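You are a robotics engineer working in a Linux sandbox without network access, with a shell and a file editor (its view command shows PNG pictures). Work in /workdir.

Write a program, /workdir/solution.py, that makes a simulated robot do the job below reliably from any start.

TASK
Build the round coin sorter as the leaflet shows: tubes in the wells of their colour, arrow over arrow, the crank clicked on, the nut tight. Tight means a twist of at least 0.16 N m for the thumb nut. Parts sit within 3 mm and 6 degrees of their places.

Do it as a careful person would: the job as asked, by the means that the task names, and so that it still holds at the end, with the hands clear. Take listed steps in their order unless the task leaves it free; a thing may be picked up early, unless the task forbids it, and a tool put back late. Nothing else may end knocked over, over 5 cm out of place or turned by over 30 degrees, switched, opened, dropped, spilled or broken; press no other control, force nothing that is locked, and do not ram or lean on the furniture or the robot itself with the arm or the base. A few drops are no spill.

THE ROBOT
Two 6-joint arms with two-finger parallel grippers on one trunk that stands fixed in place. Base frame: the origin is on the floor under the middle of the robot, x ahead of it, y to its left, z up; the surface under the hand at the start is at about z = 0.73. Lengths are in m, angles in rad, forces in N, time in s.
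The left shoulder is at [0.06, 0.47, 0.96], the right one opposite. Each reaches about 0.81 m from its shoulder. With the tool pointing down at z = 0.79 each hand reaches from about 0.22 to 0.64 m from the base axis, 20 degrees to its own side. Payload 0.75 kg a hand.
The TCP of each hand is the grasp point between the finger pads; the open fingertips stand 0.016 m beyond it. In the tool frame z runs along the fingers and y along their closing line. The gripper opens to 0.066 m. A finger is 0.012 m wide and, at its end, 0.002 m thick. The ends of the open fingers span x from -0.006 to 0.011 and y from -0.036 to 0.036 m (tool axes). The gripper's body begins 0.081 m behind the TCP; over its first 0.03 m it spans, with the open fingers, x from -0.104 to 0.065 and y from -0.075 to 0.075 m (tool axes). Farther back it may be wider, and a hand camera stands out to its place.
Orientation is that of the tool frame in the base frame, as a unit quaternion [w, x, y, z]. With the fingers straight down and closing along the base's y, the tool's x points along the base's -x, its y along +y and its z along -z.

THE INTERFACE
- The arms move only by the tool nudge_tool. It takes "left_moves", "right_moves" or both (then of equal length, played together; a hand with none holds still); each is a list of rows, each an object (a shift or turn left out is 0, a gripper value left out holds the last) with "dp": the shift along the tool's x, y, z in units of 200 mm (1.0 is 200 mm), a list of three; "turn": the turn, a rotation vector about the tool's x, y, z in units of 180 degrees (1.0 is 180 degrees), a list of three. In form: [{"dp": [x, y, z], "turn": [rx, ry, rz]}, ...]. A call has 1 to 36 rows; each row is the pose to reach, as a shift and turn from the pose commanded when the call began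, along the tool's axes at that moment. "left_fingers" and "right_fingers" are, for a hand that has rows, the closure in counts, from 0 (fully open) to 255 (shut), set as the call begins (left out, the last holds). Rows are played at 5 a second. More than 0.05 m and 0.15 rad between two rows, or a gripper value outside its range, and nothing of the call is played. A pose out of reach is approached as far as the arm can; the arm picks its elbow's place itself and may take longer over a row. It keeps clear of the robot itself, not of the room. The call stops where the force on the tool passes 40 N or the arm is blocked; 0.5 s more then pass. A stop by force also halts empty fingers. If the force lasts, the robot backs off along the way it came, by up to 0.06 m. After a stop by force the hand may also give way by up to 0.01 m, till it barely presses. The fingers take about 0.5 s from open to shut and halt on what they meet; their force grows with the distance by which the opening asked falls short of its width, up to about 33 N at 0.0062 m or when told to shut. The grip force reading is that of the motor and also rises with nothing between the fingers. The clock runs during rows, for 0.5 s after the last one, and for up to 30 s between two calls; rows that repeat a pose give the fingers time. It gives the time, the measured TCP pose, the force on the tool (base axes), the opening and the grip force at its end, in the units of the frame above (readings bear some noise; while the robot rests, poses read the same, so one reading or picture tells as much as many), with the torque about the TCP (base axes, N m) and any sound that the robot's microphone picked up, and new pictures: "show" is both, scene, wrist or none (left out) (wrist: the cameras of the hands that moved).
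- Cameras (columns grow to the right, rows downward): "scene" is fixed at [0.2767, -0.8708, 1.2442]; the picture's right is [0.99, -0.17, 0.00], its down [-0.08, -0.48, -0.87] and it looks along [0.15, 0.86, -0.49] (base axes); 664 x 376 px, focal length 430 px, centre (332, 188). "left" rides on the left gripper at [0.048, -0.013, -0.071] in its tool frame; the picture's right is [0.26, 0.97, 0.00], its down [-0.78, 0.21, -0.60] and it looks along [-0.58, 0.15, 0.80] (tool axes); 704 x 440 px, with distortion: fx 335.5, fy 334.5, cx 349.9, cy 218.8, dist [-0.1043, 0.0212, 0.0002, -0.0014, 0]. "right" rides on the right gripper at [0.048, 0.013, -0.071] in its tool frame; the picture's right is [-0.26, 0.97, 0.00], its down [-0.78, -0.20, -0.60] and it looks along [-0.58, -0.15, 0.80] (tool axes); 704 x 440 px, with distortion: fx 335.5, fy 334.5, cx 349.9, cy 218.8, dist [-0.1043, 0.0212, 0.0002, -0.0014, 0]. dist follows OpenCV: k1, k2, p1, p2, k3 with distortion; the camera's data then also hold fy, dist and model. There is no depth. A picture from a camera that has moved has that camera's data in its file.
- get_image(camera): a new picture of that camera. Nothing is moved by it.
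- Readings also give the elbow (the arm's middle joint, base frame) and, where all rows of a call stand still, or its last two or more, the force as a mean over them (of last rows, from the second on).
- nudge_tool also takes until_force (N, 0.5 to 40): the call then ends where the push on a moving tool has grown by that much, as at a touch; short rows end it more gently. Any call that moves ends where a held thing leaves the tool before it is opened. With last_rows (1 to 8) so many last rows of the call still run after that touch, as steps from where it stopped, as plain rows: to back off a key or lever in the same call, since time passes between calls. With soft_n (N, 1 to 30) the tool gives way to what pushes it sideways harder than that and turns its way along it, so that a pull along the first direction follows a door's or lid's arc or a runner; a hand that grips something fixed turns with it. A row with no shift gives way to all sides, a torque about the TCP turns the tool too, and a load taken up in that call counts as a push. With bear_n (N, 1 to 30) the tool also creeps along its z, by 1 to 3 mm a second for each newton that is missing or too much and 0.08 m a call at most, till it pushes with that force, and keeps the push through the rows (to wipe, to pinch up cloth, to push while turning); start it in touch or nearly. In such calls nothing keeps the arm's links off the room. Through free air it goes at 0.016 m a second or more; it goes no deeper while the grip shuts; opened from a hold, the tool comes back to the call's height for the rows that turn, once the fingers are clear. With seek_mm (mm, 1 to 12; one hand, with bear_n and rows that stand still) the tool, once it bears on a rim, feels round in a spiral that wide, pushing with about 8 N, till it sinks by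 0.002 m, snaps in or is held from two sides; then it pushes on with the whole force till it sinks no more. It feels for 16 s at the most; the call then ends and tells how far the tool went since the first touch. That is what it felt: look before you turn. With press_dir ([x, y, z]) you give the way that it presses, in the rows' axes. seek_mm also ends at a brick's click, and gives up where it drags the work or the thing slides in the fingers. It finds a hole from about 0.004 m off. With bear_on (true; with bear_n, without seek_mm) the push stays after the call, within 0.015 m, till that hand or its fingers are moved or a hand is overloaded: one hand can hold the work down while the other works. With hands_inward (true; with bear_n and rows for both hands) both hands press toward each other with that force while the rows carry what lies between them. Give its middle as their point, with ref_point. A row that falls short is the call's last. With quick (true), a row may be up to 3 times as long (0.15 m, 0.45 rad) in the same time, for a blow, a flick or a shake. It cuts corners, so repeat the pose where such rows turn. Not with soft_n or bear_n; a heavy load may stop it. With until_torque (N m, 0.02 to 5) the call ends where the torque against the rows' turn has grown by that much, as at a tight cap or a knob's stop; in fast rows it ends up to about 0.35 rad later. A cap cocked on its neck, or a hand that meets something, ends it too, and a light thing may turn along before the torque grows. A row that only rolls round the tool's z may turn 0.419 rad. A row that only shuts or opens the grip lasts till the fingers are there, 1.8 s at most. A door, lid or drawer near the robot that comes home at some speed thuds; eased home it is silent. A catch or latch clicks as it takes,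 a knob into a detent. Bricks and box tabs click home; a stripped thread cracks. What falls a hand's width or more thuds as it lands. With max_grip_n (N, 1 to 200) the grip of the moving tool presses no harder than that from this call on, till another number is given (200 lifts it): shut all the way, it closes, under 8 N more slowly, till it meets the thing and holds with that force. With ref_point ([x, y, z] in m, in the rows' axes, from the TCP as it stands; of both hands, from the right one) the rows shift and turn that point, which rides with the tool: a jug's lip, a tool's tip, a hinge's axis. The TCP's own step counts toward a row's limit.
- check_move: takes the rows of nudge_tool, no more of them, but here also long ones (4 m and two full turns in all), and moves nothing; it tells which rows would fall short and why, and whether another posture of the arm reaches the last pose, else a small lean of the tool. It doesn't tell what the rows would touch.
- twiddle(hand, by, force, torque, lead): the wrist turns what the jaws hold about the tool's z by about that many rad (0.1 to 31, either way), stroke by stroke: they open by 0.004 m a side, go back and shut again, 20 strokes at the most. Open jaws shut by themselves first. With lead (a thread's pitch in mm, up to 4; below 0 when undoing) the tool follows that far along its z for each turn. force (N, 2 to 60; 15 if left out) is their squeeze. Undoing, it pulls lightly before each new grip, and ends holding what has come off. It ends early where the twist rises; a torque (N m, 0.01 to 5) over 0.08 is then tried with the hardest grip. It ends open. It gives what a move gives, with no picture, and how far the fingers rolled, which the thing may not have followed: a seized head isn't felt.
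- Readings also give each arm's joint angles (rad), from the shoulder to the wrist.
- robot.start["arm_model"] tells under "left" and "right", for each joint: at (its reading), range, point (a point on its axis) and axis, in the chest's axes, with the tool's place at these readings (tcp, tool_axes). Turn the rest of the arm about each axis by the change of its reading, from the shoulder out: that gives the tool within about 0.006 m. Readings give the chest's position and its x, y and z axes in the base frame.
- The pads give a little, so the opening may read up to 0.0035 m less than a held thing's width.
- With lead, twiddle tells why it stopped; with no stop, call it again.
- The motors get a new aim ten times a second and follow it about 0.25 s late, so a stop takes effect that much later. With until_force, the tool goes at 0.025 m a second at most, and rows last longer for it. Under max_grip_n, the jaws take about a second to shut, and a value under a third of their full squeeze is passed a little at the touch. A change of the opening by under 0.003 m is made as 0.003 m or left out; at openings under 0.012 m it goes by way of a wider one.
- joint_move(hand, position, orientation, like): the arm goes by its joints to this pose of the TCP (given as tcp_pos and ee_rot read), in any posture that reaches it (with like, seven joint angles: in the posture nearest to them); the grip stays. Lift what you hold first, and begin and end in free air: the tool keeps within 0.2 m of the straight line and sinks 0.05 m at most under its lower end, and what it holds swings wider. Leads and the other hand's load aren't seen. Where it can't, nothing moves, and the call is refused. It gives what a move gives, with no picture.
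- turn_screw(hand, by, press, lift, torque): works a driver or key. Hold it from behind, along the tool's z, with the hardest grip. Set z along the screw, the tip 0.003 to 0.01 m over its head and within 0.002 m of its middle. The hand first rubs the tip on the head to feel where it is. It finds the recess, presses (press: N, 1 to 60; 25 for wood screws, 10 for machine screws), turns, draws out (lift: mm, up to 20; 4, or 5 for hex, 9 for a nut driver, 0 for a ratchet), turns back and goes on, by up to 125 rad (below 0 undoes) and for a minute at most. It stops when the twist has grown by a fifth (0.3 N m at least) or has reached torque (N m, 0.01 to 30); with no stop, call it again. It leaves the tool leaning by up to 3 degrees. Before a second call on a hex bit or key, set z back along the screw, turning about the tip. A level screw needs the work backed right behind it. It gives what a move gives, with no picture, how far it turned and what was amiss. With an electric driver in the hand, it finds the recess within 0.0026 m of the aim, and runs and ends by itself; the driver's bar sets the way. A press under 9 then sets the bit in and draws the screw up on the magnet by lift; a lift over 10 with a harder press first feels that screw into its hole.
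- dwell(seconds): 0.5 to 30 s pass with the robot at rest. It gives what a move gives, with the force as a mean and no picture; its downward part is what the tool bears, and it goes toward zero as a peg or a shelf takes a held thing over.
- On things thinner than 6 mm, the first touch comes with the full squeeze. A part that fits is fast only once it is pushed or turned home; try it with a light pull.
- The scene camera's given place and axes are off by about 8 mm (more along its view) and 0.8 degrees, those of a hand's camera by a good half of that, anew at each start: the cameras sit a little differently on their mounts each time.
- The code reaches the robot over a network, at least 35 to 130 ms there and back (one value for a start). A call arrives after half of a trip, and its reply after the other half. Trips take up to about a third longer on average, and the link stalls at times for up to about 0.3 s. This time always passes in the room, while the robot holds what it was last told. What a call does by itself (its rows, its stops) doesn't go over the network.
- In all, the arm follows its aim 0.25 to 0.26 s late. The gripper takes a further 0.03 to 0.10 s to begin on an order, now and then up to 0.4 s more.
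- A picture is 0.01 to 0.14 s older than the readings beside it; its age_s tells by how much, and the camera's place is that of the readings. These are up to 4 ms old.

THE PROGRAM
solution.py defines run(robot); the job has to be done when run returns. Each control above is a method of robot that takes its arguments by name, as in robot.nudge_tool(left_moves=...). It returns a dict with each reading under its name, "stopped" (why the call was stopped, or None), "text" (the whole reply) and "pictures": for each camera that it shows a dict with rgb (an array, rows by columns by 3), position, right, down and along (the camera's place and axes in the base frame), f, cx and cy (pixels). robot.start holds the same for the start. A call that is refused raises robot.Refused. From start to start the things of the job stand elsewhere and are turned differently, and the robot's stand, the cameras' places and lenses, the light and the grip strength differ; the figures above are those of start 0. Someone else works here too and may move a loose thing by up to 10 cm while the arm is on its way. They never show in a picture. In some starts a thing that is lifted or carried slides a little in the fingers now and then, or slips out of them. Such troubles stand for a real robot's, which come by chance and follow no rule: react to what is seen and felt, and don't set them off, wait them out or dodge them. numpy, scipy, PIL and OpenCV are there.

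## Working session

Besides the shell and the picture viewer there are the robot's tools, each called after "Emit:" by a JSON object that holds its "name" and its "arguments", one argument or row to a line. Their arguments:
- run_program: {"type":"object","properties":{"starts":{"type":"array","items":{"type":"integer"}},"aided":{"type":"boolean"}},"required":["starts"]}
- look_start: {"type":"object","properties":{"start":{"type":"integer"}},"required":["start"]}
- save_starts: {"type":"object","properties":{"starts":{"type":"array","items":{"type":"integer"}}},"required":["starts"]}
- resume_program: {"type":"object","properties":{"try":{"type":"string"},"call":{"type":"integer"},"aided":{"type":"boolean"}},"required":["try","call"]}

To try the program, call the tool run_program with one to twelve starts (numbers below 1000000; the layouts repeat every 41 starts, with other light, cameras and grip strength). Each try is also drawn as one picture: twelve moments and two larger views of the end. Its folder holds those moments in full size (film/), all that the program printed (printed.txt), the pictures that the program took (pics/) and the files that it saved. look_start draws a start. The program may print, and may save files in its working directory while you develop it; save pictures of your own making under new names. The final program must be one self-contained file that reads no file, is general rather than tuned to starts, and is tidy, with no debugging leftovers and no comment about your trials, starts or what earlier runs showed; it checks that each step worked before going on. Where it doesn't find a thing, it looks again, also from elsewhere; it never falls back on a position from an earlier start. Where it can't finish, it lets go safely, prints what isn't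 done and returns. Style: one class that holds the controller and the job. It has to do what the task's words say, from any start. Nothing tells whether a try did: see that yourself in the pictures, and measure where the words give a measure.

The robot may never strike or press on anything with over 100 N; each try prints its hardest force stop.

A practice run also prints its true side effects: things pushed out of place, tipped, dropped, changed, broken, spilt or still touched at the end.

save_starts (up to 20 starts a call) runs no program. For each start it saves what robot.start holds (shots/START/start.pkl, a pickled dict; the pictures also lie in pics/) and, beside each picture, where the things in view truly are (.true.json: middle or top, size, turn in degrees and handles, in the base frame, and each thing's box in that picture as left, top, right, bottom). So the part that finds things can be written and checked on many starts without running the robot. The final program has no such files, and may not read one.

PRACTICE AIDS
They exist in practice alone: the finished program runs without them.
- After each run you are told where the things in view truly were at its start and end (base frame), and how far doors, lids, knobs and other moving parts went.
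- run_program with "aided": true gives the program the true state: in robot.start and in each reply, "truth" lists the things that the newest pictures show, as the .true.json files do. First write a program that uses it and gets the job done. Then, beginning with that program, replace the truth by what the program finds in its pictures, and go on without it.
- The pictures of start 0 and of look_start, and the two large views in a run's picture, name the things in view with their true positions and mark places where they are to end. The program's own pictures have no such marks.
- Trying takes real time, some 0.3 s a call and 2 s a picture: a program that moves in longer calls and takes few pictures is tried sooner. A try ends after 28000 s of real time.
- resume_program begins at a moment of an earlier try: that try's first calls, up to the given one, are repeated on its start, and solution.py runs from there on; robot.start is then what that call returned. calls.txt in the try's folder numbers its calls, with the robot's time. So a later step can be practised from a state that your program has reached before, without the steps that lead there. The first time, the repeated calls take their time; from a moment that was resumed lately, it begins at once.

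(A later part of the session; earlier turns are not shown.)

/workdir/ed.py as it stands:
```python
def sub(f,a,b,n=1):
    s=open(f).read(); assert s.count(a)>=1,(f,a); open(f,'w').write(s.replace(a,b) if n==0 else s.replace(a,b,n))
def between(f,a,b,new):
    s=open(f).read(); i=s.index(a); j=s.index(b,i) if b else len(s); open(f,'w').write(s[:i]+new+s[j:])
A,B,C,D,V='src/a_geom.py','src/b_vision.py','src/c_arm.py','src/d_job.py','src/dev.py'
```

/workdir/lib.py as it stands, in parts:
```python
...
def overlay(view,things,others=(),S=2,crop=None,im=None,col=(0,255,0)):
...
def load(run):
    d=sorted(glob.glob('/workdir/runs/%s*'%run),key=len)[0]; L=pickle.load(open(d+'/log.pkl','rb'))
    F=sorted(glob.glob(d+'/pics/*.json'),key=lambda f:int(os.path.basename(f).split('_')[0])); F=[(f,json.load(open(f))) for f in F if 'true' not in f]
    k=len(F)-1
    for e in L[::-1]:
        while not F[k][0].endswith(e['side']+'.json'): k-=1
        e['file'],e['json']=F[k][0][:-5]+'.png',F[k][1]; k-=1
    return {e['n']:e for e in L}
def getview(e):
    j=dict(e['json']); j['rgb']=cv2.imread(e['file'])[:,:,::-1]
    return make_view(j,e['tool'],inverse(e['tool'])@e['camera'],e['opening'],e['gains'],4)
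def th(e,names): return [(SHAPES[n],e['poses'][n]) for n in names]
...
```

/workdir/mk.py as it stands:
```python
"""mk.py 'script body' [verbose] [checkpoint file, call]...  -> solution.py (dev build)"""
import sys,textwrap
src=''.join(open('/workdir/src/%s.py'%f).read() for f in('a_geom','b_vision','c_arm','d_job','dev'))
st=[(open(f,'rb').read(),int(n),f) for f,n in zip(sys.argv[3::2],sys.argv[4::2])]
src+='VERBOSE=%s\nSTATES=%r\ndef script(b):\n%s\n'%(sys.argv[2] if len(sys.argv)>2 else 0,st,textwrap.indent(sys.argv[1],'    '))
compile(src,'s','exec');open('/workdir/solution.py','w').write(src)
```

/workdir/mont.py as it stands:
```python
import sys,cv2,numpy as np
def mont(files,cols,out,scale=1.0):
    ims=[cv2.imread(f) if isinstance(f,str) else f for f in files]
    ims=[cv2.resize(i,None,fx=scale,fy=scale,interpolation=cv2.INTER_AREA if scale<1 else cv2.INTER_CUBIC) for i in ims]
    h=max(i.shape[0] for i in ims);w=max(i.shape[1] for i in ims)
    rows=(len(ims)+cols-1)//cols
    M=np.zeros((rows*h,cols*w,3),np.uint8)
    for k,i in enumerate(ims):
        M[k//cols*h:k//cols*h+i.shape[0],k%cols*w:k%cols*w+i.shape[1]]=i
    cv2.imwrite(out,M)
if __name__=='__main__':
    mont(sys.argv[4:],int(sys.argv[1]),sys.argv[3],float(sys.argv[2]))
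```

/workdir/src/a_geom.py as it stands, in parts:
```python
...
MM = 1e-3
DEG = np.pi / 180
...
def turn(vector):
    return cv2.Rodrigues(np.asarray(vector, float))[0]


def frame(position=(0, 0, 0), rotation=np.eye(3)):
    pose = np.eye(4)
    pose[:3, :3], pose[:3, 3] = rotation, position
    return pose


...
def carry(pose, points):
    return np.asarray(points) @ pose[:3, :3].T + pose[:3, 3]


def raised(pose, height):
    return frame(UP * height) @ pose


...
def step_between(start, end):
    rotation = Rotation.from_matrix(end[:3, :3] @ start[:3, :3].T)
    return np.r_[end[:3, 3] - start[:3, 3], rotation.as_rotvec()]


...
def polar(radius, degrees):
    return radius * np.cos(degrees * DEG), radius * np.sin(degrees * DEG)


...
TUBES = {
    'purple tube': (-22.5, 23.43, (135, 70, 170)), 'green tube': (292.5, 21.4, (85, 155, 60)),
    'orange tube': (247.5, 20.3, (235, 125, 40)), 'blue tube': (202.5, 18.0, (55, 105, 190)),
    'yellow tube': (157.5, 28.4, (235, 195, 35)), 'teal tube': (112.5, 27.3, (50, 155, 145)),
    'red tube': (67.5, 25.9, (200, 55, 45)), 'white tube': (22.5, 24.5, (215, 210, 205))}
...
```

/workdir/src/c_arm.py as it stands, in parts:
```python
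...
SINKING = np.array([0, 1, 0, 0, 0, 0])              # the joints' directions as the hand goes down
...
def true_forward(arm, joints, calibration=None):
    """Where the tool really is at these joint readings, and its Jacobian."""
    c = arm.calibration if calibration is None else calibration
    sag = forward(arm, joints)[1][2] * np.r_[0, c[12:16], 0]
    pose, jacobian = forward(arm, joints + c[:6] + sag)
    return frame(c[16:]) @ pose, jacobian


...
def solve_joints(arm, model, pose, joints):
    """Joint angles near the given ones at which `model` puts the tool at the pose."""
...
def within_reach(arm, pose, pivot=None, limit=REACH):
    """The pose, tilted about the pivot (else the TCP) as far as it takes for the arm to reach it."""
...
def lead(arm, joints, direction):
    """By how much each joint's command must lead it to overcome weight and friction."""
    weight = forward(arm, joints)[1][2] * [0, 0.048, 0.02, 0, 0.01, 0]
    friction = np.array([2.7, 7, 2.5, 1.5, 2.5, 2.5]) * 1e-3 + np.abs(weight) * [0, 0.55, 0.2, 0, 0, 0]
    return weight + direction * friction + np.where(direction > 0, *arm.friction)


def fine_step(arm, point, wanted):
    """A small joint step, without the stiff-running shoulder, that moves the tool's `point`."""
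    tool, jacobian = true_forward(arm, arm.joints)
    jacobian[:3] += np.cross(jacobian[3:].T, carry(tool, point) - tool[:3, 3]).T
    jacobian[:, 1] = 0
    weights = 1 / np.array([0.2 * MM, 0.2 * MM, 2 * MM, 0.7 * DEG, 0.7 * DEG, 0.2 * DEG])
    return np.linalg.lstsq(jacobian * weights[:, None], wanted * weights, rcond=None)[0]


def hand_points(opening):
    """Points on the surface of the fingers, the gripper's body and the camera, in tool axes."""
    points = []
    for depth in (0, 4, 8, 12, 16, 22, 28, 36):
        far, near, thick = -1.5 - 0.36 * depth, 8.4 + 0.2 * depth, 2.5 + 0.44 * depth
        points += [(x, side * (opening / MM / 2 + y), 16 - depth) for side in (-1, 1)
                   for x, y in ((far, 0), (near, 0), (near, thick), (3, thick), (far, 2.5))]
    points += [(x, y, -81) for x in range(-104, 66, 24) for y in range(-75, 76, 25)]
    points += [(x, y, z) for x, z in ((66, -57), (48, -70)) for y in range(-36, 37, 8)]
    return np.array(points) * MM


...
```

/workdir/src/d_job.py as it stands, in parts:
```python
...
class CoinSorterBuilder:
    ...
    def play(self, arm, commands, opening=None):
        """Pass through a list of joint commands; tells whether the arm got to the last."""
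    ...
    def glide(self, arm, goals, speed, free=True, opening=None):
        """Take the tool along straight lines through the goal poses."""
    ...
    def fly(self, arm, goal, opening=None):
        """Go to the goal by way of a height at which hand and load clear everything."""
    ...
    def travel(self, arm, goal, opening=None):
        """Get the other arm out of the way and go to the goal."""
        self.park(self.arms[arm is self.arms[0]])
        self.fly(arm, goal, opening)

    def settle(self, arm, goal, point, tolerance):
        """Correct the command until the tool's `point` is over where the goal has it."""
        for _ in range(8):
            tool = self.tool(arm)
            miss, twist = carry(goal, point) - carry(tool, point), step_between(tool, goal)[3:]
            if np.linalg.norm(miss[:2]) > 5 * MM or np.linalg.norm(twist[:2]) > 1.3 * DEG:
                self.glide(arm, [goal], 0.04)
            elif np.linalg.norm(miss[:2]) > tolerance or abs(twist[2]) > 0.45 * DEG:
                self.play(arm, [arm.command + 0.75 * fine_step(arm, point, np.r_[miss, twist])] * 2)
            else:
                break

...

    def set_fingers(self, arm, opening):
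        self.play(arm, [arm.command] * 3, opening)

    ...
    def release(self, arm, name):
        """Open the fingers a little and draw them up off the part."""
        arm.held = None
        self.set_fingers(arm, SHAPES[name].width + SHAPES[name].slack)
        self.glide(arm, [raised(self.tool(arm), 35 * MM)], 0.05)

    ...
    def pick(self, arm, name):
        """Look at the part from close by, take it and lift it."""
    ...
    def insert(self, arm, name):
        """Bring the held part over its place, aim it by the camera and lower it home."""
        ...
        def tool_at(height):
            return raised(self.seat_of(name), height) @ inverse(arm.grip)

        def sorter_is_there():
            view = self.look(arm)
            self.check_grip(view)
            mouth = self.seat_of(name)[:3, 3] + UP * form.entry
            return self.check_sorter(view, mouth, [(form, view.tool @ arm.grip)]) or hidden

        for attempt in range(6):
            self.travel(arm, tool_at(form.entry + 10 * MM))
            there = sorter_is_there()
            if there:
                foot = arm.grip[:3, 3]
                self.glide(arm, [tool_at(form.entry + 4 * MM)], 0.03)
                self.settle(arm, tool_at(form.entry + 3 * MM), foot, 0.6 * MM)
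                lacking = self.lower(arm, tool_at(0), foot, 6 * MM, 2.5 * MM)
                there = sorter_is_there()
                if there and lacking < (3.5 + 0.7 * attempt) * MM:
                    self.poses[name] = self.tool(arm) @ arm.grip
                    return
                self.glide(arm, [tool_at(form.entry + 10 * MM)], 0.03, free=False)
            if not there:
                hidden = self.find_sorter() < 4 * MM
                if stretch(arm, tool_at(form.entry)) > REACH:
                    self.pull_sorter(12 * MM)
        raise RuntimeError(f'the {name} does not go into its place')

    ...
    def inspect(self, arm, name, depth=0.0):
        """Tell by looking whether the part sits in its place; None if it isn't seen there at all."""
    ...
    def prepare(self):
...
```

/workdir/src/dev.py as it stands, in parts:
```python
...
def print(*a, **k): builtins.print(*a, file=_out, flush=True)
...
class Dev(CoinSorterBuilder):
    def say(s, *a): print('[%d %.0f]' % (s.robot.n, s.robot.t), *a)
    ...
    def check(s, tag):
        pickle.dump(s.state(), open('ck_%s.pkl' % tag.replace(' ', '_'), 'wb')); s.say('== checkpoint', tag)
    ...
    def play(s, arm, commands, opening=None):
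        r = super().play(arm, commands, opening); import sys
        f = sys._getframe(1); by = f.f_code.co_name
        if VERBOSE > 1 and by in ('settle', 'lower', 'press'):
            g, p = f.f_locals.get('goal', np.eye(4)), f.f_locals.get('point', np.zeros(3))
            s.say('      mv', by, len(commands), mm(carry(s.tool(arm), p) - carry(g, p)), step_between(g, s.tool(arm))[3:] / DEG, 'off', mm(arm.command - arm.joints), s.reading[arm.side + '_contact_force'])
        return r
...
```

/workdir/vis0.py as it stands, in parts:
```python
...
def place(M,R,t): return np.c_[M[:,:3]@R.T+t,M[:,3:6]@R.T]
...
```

Emit:
{"name": "resume_program", "arguments": {
  "try": "019_start8",
  "call": 535
}}

```text
start 8: the program ran to its end; ended at 1034 s after 83 calls; force stops 0; side effects: none; picture: runs/021_start8/film.png
truly, at the start (base frame, m): round coin sorter base middle [0.508, -0.042, 0.741], turned -85.0 degrees; five pence tube middle [0.45, 0.328, 0.771], turned -90.0 degrees; one penny tube middle [0.37, 0.394, 0.771], turned -90.0 degrees; twenty pence tube middle [0.45, 0.196, 0.771], turned -90.0 degrees; one pound tube middle [0.37, 0.262, 0.771], turned -90.0 degrees; ten pence tube middle [0.45, 0.394, 0.771], turned -90.0 degrees; two pence tube middle [0.37, 0.328, 0.771], turned -90.0 degrees; fifty pence tube middle [0.37, 0.196, 0.771], turned -90.0 degrees; two pound tube middle [0.45, 0.262, 0.771], turned -90.0 degrees; pillar middle [0.555, 0.25, 0.78], turned -90.0 degrees; pillar middle [0.62, 0.25, 0.78], turned -90.0 degrees; pillar middle [0.555, 0.19, 0.78], turned -90.0 degrees; pillar middle [0.62, 0.19, 0.78], turned -90.0 degrees; gauge plate middle [0.57, -0.276, 0.766], turned -92.0 degrees; hopper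 ring middle [0.393, -0.373, 0.746], turned -92.0 degrees; coin wheel middle [0.59, 0.357, 0.747], turned -90.0 degrees
truly, at the end (base frame, m): round coin sorter base middle [0.411, 0.037, 0.741], turned -95.0 degrees; five pence tube middle [0.364, 0.022, 0.773], turned -94.0 degrees; one penny tube middle [0.389, -0.009, 0.773], turned -94.0 degrees; twenty pence tube middle [0.429, -0.012, 0.773], turned -95.0 degrees; one pound tube middle [0.459, 0.013, 0.773], turned -94.0 degrees; ten pence tube middle [0.463, 0.053, 0.773], turned -95.0 degrees; two pence tube middle [0.437, 0.083, 0.773], turned -95.0 degrees; fifty pence tube middle [0.397, 0.087, 0.773], turned -97.0 degrees; two pound tube middle [0.367, 0.062, 0.773], turned -92.0 degrees; pillar middle [0.47, -0.03, 0.784], turned -60.0 degrees; pillar middle [0.347, -0.02, 0.784], turned -82.0 degrees; pillar middle [0.481, 0.094, 0.784], turned -84.0 degrees; pillar middle [0.357, 0.104, 0.784], turned -105.0 degrees; gauge plate middle [0.406, 0.038, 0.848], turned -95.0 degrees; hopper ring middle [0.413, 0.036, 0.832], turned -94.0 degrees; coin wheel middle [0.414, 0.037, 0.833], turned -96.0 degrees
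real 613 s built 19
```

```bash
cd /workdir && cut -c1-170 runs/021_start8/log.txt
```

```text
resumed runs/019_start8/ck_thumb_nut.pkl
[535 844] == checkpoint thumb nut
[535 844]   plan thumb nut right yaw 45 tilt 16 stretch 0.466 0.578
[537 850]   spot thumb nut [ 577.6 -411.9  735.1] y-31.1 l0.0 [-1.6  0.1  1.7]
[537 850]   plan thumb nut right yaw 45 tilt 16 stretch 0.464 0.578
[538 851]    settle 0 [-1.2 -0.2 -0. ] [ 0.1 -0.1  0.1]
[540 854]    lower (0.015,) [-0.1  0.1  0.2] [ 0.  -0.1 -0.1] off [ 1.  -6.9 -7.4 -0.8 -8.6 -0.1] [-10.4, -0.4, 5.0] 0.0391
[540 854]    settle 0 [-0.1  0.1  0.2] [ 0.  -0.1 -0.1]
[541 856]   grasp thumb nut True 26.2 27.4
[544 863]   grip n60 s0.87 d[-0.5 -0.7 -0.1] r[ 0.3  0.2 -0. ]
[544 863]   sorter n532 s0.68 d[ 0.2 -0.1  0.4] r[-0.   0.  -0.1] 
[548 868]    settle 3 [-0.4  0.2 -0.5] [-0.3  0.2 -0. ]
[550 870]    lower (0.006, 0.0025) [0.1 0.6 0.2] [-0.1 -0.1  0.1] off [-0.9 -8.5 -4.5  1.5 -0.6  1.5] [-4.1, -6.3, 3.4] 0.0262
[551 870]   grip n60 s0.93 d[-0.1 -0.   0.1] r[-0.  -0.1  0.1]
[551 870]   sorter n483 s0.62 d[-0.1  0.1 -0.2] r[ 0. -0.  0.] 
[555 876]   sorter n923 s0.74 d[-0.2  0.4 -0.2] r[0.2 0.  0. ] 
[555 876] INSPECT thumb nut True [-0.2  0.4  0.7] [-0.2  0.1  3.1] real 1395
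[555 876] == checkpoint screw
[558 885]   sorter n865 s0.69 d[0.6 0.2 0.6] r[-0.1 -0.  -0. ] 
[560 889]    roll -2.80 q6 -2.791 True [-1.   1.4 40.2] T -0.01 [-3.1, 3.9, 2.1] 43.0
[561 891]    settle 0 [ 0.2  0.9 -0.2] [0.3 0.1 0. ]
[562 892]    grip_nut left True 25.5
[563 898]    roll 2.40 q6 2.398 True [0.2 1.6 6.3] T 0.07 [-7.9, 8.8, -0.4] 23.9
[565 903]    roll -2.80 q6 -2.794 True [-0.2  1.9  4.5] T -0.04 [-5.6, 6.7, 0.6] 44.0
[570 908]    settle 4 [-0.4  0.5 -0.8] [-0.1 -0.1  0.2]
[571 910]    grip_nut left True 24.8
[572 918]    roll 2.40 q6 2.395 True [-1.1  0.3 10.4] T 0.03 [9.4, -12.0, -3.7] 24.8
[574 923]    roll -2.80 q6 -2.799 True [-1.5 -0.  11.3] T -0.02 [6.9, -8.0, -1.9] 43.8
[576 925]    settle 2 [-1.  -0.3  1.5] [-0.3 -0.2  0. ]
[577 927]    grip_nut left True 26.6
[578 934]    roll 2.40 q6 2.398 True [ 0.7 -0.  14.3] T 0.05 [5.7, -7.6, 0.0] 26.5
[580 939]    roll -2.80 q6 -2.795 True [ 0.3 -0.5 14.3] T -0.03 [-2.3, 3.4, -3.3] 43.4
[581 940]    settle 0 [ 0.5 -0.3  0.9] [-0.2 -0.2  0. ]
[582 942]    grip_nut left True 26.6
[583 948]    roll 2.40 q6 2.395 True [ 1.8 -0.1 11. ] T 0.06 [-8.8, 10.6, 0.8] 26.6
[585 952]    roll -2.80 q6 -2.798 True [ 1.4 -0.2  9.7] T -0.04 [2.2, -2.8, 3.2] 43.5
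[586 953]    settle 1 [0.8 0.8 1.4] [0.3 0.2 0. ]
[587 955]    grip_nut left True 27.0
[588 966]    roll 2.40 q6 2.387 True [ 0.7 -0.  11.4] T 0.06 [0.3, -1.9, 4.2] 27.0
[590 971]    roll -2.80 q6 -2.794 True [ 0.2  0.1 10. ] T -0.06 [0.0, -1.0, 2.4] 44.0
[590 971]    settle 0 [ 0.2  0.2 -1. ] [ 0.3  0.2 -0. ]
[591 972]    grip_nut left True 26.7
[592 980]    roll 2.40 q6 2.393 True [0.8 0.1 9.4] T 0.05 [2.6, -4.3, 2.5] 26.7
[594 985]    roll -2.80 q6 -2.797 True [0.4 0.2 7. ] T -0.03 [6.4, -8.7, 2.4] 43.8
[595 986]    settle 0 [ 0.5  0.1 -1.3] [ 0.2  0.2 -0.1]
[596 988]    grip_nut left True 26.5
[597 998]    roll 2.40 q6 2.394 True [ 0.5  0.2 14. ] T 0.05 [9.1, -10.8, -1.1] 26.5
[599 1002]    roll -2.80 q6 -2.798 True [ 1.1  0.2 15.3] T -0.03 [10.8, -11.9, -1.1] 43.5
[600 1004]    settle 0 [ 0.9  0.6 -1.8] [-0.   0.   0.1]
[601 1005]    grip_nut left True 26.2
   !! stopped 602 stopped in row 9 (left hand): the torque grew by the amount asked; the commanded pose is now the measured one
[603 1010]    roll 2.40 q6 -1.218 False [ 1.4 -0.5 10.5] T 0.02 [-10.7, 13.4, -5.4] 26.0
[604 1010]    roll -1.17 q6 -1.179 True [ 0.9 -1.4 10.8] T 0.05 [-10.7, 12.2, -6.0] 26.0
[605 1012]    roll -1.13 q6 -1.139 True [ 1.  -1.9 11.4] T 0.01 [-2.4, 1.0, -2.1] 26.0
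[606 1012]    roll -1.09 q6 -1.102 True [ 1.5 -1.9 11.1] T 0.06 [8.4, -8.2, 1.2] 26.0
[607 1013]    roll -1.05 q6 -1.076 True [ 1.4 -1.9 11. ] T 0.25 [3.0, -3.4, 0.2] 26.0
[608 1014]    roll -1.01 q6 -1.036 True [ 1.2 -1.6 10.9] T 0.32 [-4.3, 2.8, -2.9] 26.0
[611 1019]   SCREW True
True
[613 1023]   sorter n957 s0.44 d[-0.7  0.1  1. ] r[ 0.1 -0.2 -0.4] NOT THERE
[615 1024]   FIND sorter 0.5 [414.6  39.  754.2] y-4.4 l0.0 n1153 s0.20 d[-1.   0.9  1.8] r[ 0.3  0.  -0.2]
[617 1029]   sorter n914 s0.52 d[-0.4 -0.6 -1. ] r[0.2 0.  0.1] 
[617 1029] INSPECT thumb nut True [-0.1  0.1 -6.9] [0.3 0.4 7.8] real 1922
True
[618 1034] == checkpoint end
```

View /workdir/runs/021_start8/film.png

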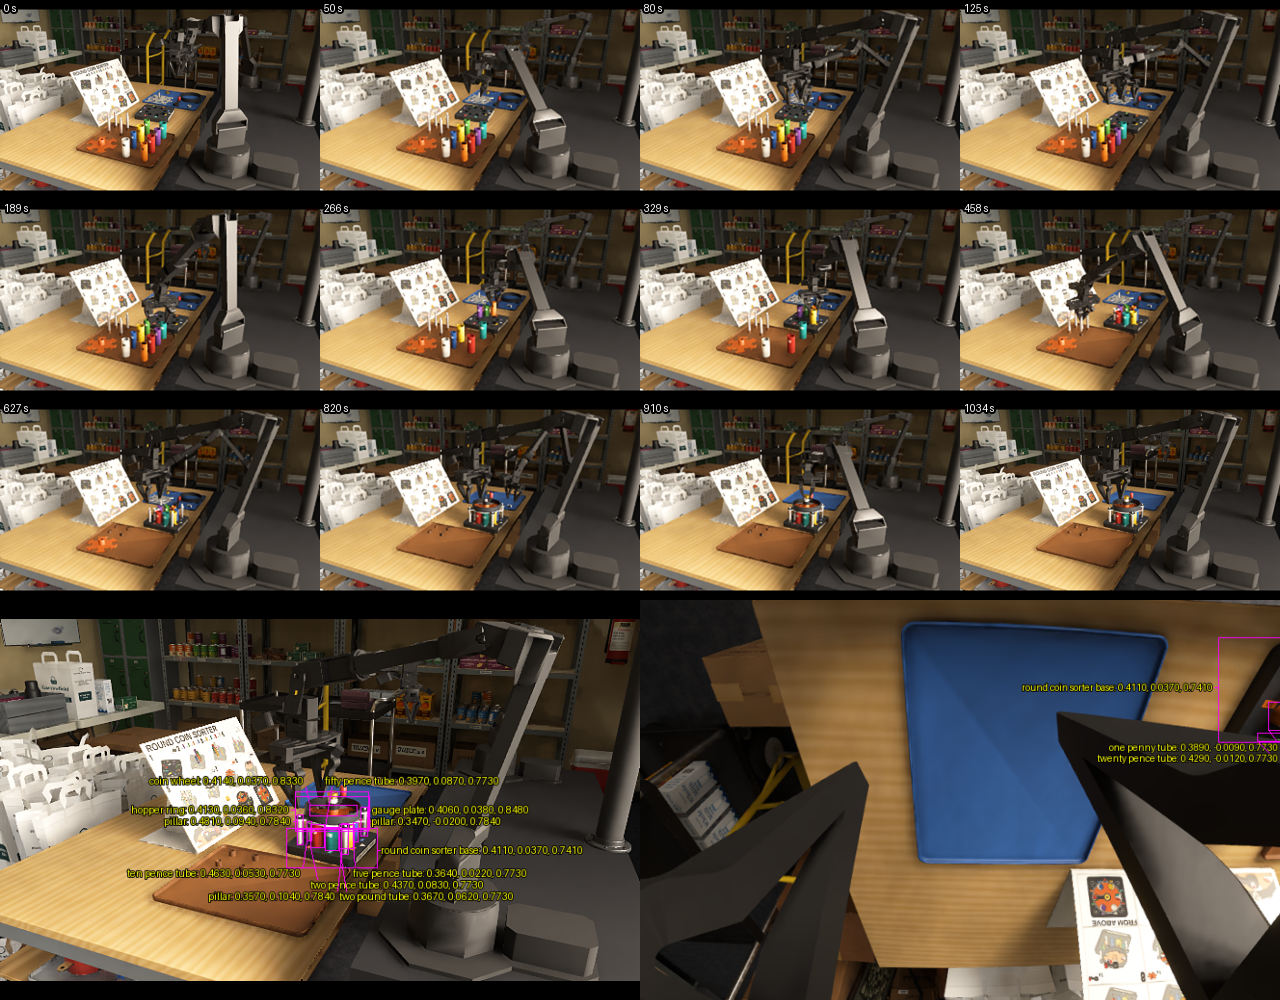

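```bash
cd /workdir && cat > t7.py <<'E'
from lib import *
L=load('021_start8'); ims=[]
for n in 555,613:
    e=L[n]; v=getview(e); print(n,e['by'])
    things=th(e,[b for b in e['built'] if b not in TUBES])
    ims.append(overlay(v,things,th(e,TUBES),S=2)[0:880,250:1150])
cv2.imwrite('v/m.png',np.hstack(ims))
E
python3 t7.py
```

```text
555 look_at/inspect
613 look_at/inspect
```

View /workdir/v/m.png

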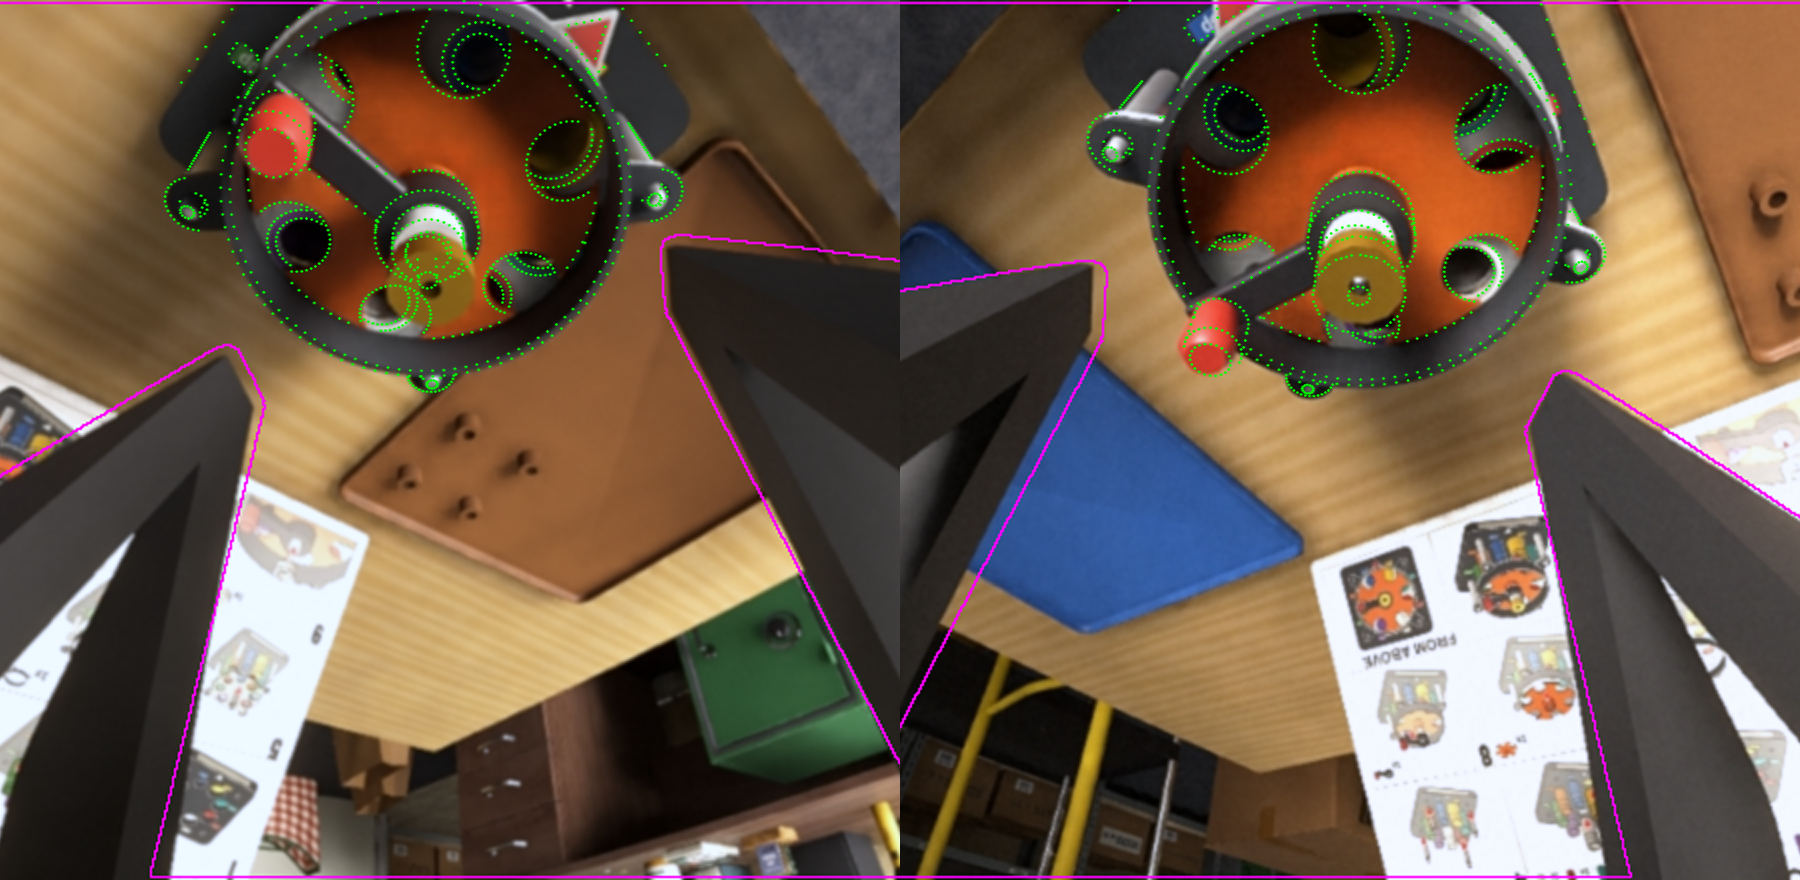

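```bash
cd /workdir && cp -r src src_v1 && python3 - <<'E'
from ed import *
between(C,"def fine_step","def hand_points",'''def wrist_step(arm, point, wanted):
    """The step of the wrist's joints that shifts the tool's `point` by x, y and turns it by a yaw.

    They have far less play than the others, and the slight tilt that comes with it does no harm.
    """
    tool, jacobian = true_forward(arm, arm.joints)
    jacobian[:3] += np.cross(jacobian[3:].T, carry(tool, point) - tool[:3, 3]).T
    return np.r_[np.zeros(3), np.linalg.solve(jacobian[[0, 1, 5], 3:], wanted)]


''')
between(D,"    def settle(","    def set_fingers",'''    def miss(self, arm, goal, point):
        """The shift that would bring the tool's `point` to where the goal has it, and the turn."""
        tool = self.tool(arm)
        return np.r_[carry(goal, point) - carry(tool, point), step_between(tool, goal)[3:]]

    def settle(self, arm, goal, point, tolerance):
        """Correct the command until the tool's `point` is over where the goal has it."""
        for _ in range(8):
            miss = self.miss(arm, goal, point)
            if np.linalg.norm(miss[:2]) > 4 * MM or np.linalg.norm(miss[3:5]) > 1.5 * DEG:
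                self.glide(arm, [goal], 0.04)
            elif np.linalg.norm(miss[:2]) > tolerance or abs(miss[5]) > 0.45 * DEG:
                self.play(arm, [arm.command + 0.8 * wrist_step(arm, point, miss[[0, 1, 5]])] * 2)
            else:
                break

    def sink(self, arm, depth, step):
        """Command the tool straight down by `depth`, with a joint step on top of that."""
        goal = within_reach(arm, raised(true_forward(arm, arm.command)[0], -depth), limit=0.594)
        end = solve_joints(arm, true_forward, goal, arm.command) + step
        return self.play(arm, [*np.linspace(arm.command, end, int(depth / (4 * MM)) + 2)[1:], end])

    def lower(self, arm, goal, point, stride, steered=0.0):
        """Go down by strides until the tool's `point` is as low as the goal has it, or is held up.

        Until `steered` above the goal, the wrist keeps it over its place. Returns what lacks.
        """
        slack = (arm.joints + lead(arm, arm.joints, SINKING) - arm.command) * SINKING
        miss = self.miss(arm, goal, point)
        commanded = -miss[2]
        while -miss[2] > 1.2 * MM and -miss[2] - commanded < 6 * MM:
            depth = min(-miss[2], stride)
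            steer = 0.8 * (-miss[2] > steered) * wrist_step(arm, point, miss[[0, 1, 5]])
            going = self.sink(arm, depth, slack + steer)
            miss, commanded, slack = self.miss(arm, goal, point), commanded - depth, 0
            if not going:
                break
        return -miss[2]

    def feel_about(self, arm, point):
        """Sway the tool's `point` in a spiral, to let what is held up on a rim drop in."""
        spiral = [polar(2.5 * MM * min(i / 12, 1), 45 * i) for i in [*range(1, 21), 0, 0]]
        self.play(arm, [arm.command + wrist_step(arm, point, [x, y, 0]) for x, y in spiral])

''')
between(D,"                self.glide(arm, [tool_at(form.entry + 4 * MM)], 0.03)","                there = sorter_is_there()\n                if there and",'''                self.settle(arm, tool_at(form.entry + 12 * MM), foot, 3 * MM)
                self.lower(arm, tool_at(form.entry + 1 * MM), foot, 3 * MM)
                self.settle(arm, tool_at(form.entry + 1 * MM), foot, 0.7 * MM)
                lacking = self.lower(arm, tool_at(0), foot, 5 * MM, form.entry)
                if lacking > 3 * MM:
                    self.feel_about(arm, foot)
                    lacking = self.lower(arm, tool_at(0), foot, 5 * MM, form.entry)
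''')
sub(D,"self.travel(arm, tool_at(form.entry + 10 * MM))","self.travel(arm, tool_at(form.entry + 12 * MM))")
sub(D,"self.glide(arm, [tool_at(form.entry + 10 * MM)], 0.03, free=False)","self.glide(arm, [tool_at(form.entry + 12 * MM)], 0.03, free=False)")
sub(V,"f = sys._getframe(1); by = f.f_code.co_name","f = sys._getframe(1); f = f.f_back if f.f_code.co_name == 'sink' else f; by = f.f_code.co_name")
sub(V,"'press'","'feel_about'")
E
cat > x3.py <<'E'
global VERBOSE
b.prepare(); left = b.arms[1]; b.check('prepared')
rng = np.random.default_rng(1)
VERBOSE = 2
for name in 'purple tube', 'blue tube', 'second pillar', 'third pillar':
    if not (b.pick(left, name) or b.pick(left, name)): continue
    for k in range(6):
        b.say('TRIAL', name); b.insert(left, name)
        if k < 5:
            b.glide(left, [raised(b.tool(left), 0.03)], 0.03, free=False)
            b.fly(left, frame(np.r_[rng.uniform(-.04, .04), rng.uniform(0.02, .1), 0.1]) @ b.tool(left))
    b.release(left, name); b.inspect(left, name); b.built.append(name)
E
python3 mk.py "$(cat x3.py)" 1
```

```text
(no output)
```

Emit:
{"name": "run_program", "arguments": {
  "starts": [10,16,9,11]
}}

```text
start 10: the program ran to its end; ended at 686 s after 498 calls; force stops 0; side effects: none; picture: runs/022_start10/film.png
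truly, at the start (base frame, m): round coin sorter base middle [0.503, 0.059, 0.741], turned -92.0 degrees; five pence tube middle [0.45, 0.428, 0.771], turned -90.0 degrees; one penny tube middle [0.37, 0.494, 0.771], turned -90.0 degrees; twenty pence tube middle [0.45, 0.296, 0.771], turned -90.0 degrees; one pound tube middle [0.37, 0.362, 0.771], turned -90.0 degrees; ten pence tube middle [0.45, 0.494, 0.771], turned -90.0 degrees; two pence tube middle [0.37, 0.428, 0.771], turned -90.0 degrees; fifty pence tube middle [0.37, 0.296, 0.771], turned -90.0 degrees; two pound tube middle [0.45, 0.362, 0.771], turned -90.0 degrees; pillar middle [0.555, 0.35, 0.78], turned -90.0 degrees; pillar middle [0.62, 0.35, 0.78], turned -90.0 degrees; pillar middle [0.555, 0.29, 0.78], turned -90.0 degrees; pillar middle [0.62, 0.29, 0.78], turned -90.0 degrees; gauge plate middle [0.562, -0.148, 0.766], turned -92.0 degrees; hopper ring middle [0.385, -0.245, 0.746], turned -92.0 degrees; coin wheel middle [0.59, 0.457, 0.747], turned -90.0 degrees
truly, at the end (base frame, m): round coin sorter base middle [0.397, 0.056, 0.741], turned -89.0 degrees; five pence tube middle [0.352, 0.035, 0.773], turned -102.0 degrees; one penny tube middle [0.37, 0.494, 0.771], turned -90.0 degrees; twenty pence tube middle [0.45, 0.296, 0.771], turned -90.0 degrees; one pound tube middle [0.447, 0.038, 0.773], turned -103.0 degrees; ten pence tube middle [0.45, 0.494, 0.771], turned -90.0 degrees; two pence tube middle [0.37, 0.428, 0.771], turned -90.0 degrees; fifty pence tube middle [0.37, 0.296, 0.771], turned -90.0 degrees; two pound tube middle [0.45, 0.362, 0.771], turned -90.0 degrees; pillar middle [0.555, 0.35, 0.78], turned -90.0 degrees; pillar middle [0.338, -0.007, 0.784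], turned -91.0 degrees; pillar middle [0.46, 0.119, 0.784], turned -87.0 degrees; pillar middle [0.62, 0.29, 0.78], turned -90.0 degrees; gauge plate middle [0.562, -0.148, 0.766], turned -92.0 degrees; hopper ring middle [0.385, -0.245, 0.746], turned -92.0 degrees; coin wheel middle [0.59, 0.457, 0.747], turned -90.0 degrees
real 902 s built 5

start 16: the program ran to its end; ended at 714 s after 502 calls; force stops 0; side effects: none; picture: runs/022_start16/film.png
truly, at the start (base frame, m): round coin sorter base middle [0.457, 0.122, 0.741], turned -87.0 degrees; five pence tube middle [0.4, 0.478, 0.771], turned -90.0 degrees; one penny tube middle [0.32, 0.544, 0.771], turned -90.0 degrees; twenty pence tube middle [0.4, 0.346, 0.771], turned -90.0 degrees; one pound tube middle [0.32, 0.412, 0.771], turned -90.0 degrees; ten pence tube middle [0.4, 0.544, 0.771], turned -90.0 degrees; two pence tube middle [0.32, 0.478, 0.771], turned -90.0 degrees; fifty pence tube middle [0.32, 0.346, 0.771], turned -90.0 degrees; two pound tube middle [0.4, 0.412, 0.771], turned -90.0 degrees; pillar middle [0.505, 0.4, 0.78], turned -90.0 degrees; pillar middle [0.57, 0.4, 0.78], turned -90.0 degrees; pillar middle [0.505, 0.34, 0.78], turned -90.0 degrees; pillar middle [0.57, 0.34, 0.78], turned -90.0 degrees; gauge plate middle [0.507, -0.117, 0.766], turned -88.0 degrees; hopper ring middle [0.336, -0.224, 0.746], turned -88.0 degrees; coin wheel middle [0.54, 0.507, 0.747], turned -90.0 degrees
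truly, at the end (base frame, m): round coin sorter base middle [0.349, 0.081, 0.741], turned -91.0 degrees; five pence tube middle [0.302, 0.063, 0.773], turned -92.0 degrees; one penny tube middle [0.32, 0.544, 0.771], turned -90.0 degrees; twenty pence tube middle [0.4, 0.346, 0.771], turned -90.0 degrees; one pound tube middle [0.399, 0.061, 0.773], turned -92.0 degrees; ten pence tube middle [0.4, 0.544, 0.771], turned -90.0 degrees; two pence tube middle [0.32, 0.478, 0.771], turned -90.0 degrees; fifty pence tube middle [0.32, 0.346, 0.771], turned -90.0 degrees; two pound tube middle [0.4, 0.412, 0.771], turned -90.0 degrees; pillar middle [0.505, 0.4, 0.78], turned -90.0 degrees; pillar middle [0.288, 0.02, 0.784], turned -96.0 degrees; pillar middle [0.414, 0.143, 0.784], turned -91.0 degrees; pillar middle [0.57, 0.34, 0.78], turned -90.0 degrees; gauge plate middle [0.507, -0.117, 0.766], turned -88.0 degrees; hopper ring middle [0.336, -0.224, 0.746], turned -88.0 degrees; coin wheel middle [0.54, 0.507, 0.747], turned -90.0 degrees
real 917 s built 5

start 9: the program ran to its end; ended at 671 s after 484 calls; force stops 0; side effects: none; picture: runs/022_start9/film.png
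truly, at the start (base frame, m): round coin sorter base middle [0.491, 0.061, 0.741], turned -89.0 degrees; five pence tube middle [0.45, 0.428, 0.771], turned -90.0 degrees; one penny tube middle [0.37, 0.494, 0.771], turned -90.0 degrees; twenty pence tube middle [0.45, 0.296, 0.771], turned -90.0 degrees; one pound tube middle [0.37, 0.362, 0.771], turned -90.0 degrees; ten pence tube middle [0.45, 0.494, 0.771], turned -90.0 degrees; two pence tube middle [0.37, 0.428, 0.771], turned -90.0 degrees; fifty pence tube middle [0.37, 0.296, 0.771], turned -90.0 degrees; two pound tube middle [0.45, 0.362, 0.771], turned -90.0 degrees; pillar middle [0.555, 0.35, 0.78], turned -90.0 degrees; pillar middle [0.62, 0.35, 0.78], turned -90.0 degrees; pillar middle [0.555, 0.29, 0.78], turned -90.0 degrees; pillar middle [0.62, 0.29, 0.78], turned -90.0 degrees; gauge plate middle [0.56, -0.189, 0.766], turned -92.0 degrees; hopper ring middle [0.383, -0.285, 0.746], turned -92.0 degrees; coin wheel middle [0.59, 0.457, 0.747], turned -90.0 degrees
truly, at the end (base frame, m): round coin sorter base middle [0.398, 0.027, 0.741], turned -91.0 degrees; five pence tube middle [0.352, 0.009, 0.773], turned -91.0 degrees; one penny tube middle [0.37, 0.494, 0.771], turned -90.0 degrees; twenty pence tube middle [0.45, 0.296, 0.771], turned -90.0 degrees; one pound tube middle [0.447, 0.006, 0.773], turned -93.0 degrees; ten pence tube middle [0.45, 0.494, 0.771], turned -90.0 degrees; two pence tube middle [0.37, 0.428, 0.771], turned -90.0 degrees; fifty pence tube middle [0.37, 0.296, 0.771], turned -90.0 degrees; two pound tube middle [0.45, 0.362, 0.771], turned -90.0 degrees; pillar middle [0.555, 0.35, 0.78], turned -90.0 degrees; pillar middle [0.337, -0.033, 0.784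], turned -90.0 degrees; pillar middle [0.464, 0.088, 0.784], turned -90.0 degrees; pillar middle [0.62, 0.29, 0.78], turned -90.0 degrees; gauge plate middle [0.56, -0.189, 0.766], turned -92.0 degrees; hopper ring middle [0.383, -0.285, 0.746], turned -92.0 degrees; coin wheel middle [0.59, 0.457, 0.747], turned -90.0 degrees
real 891 s built 5

start 11: the program ran to its end; ended at 668 s after 481 calls; force stops 0; side effects: none; picture: runs/022_start11/film.png
truly, at the start (base frame, m): round coin sorter base middle [0.507, -0.036, 0.741], turned -85.0 degrees; five pence tube middle [0.45, 0.328, 0.771], turned -90.0 degrees; one penny tube middle [0.37, 0.394, 0.771], turned -90.0 degrees; twenty pence tube middle [0.45, 0.196, 0.771], turned -90.0 degrees; one pound tube middle [0.37, 0.262, 0.771], turned -90.0 degrees; ten pence tube middle [0.45, 0.394, 0.771], turned -90.0 degrees; two pence tube middle [0.37, 0.328, 0.771], turned -90.0 degrees; fifty pence tube middle [0.37, 0.196, 0.771], turned -90.0 degrees; two pound tube middle [0.45, 0.262, 0.771], turned -90.0 degrees; pillar middle [0.555, 0.25, 0.78], turned -90.0 degrees; pillar middle [0.62, 0.25, 0.78], turned -90.0 degrees; pillar middle [0.555, 0.19, 0.78], turned -90.0 degrees; pillar middle [0.62, 0.19, 0.78], turned -90.0 degrees; gauge plate middle [0.569, -0.267, 0.766], turned -87.0 degrees; hopper ring middle [0.4, -0.377, 0.746], turned -87.0 degrees; coin wheel middle [0.59, 0.357, 0.747], turned -90.0 degrees
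truly, at the end (base frame, m): round coin sorter base middle [0.414, 0.038, 0.741], turned -93.0 degrees; five pence tube middle [0.367, 0.02, 0.773], turned -89.0 degrees; one penny tube middle [0.37, 0.394, 0.771], turned -90.0 degrees; twenty pence tube middle [0.45, 0.196, 0.771], turned -90.0 degrees; one pound tube middle [0.464, 0.016, 0.773], turned -90.0 degrees; ten pence tube middle [0.45, 0.394, 0.771], turned -90.0 degrees; two pence tube middle [0.37, 0.328, 0.771], turned -90.0 degrees; fifty pence tube middle [0.37, 0.196, 0.771], turned -90.0 degrees; two pound tube middle [0.45, 0.262, 0.771], turned -90.0 degrees; pillar middle [0.555, 0.25, 0.78], turned -90.0 degrees; pillar middle [0.351, -0.021, 0.784], turned -97.0 degrees; pillar middle [0.482, 0.098, 0.784], turned -90.0 degrees; pillar middle [0.62, 0.19, 0.78], turned -90.0 degrees; gauge plate middle [0.569, -0.267, 0.766], turned -87.0 degrees; hopper ring middle [0.4, -0.377, 0.746], turned -87.0 degrees; coin wheel middle [0.59, 0.357, 0.747], turned -90.0 degrees
real 884 s built 5
```

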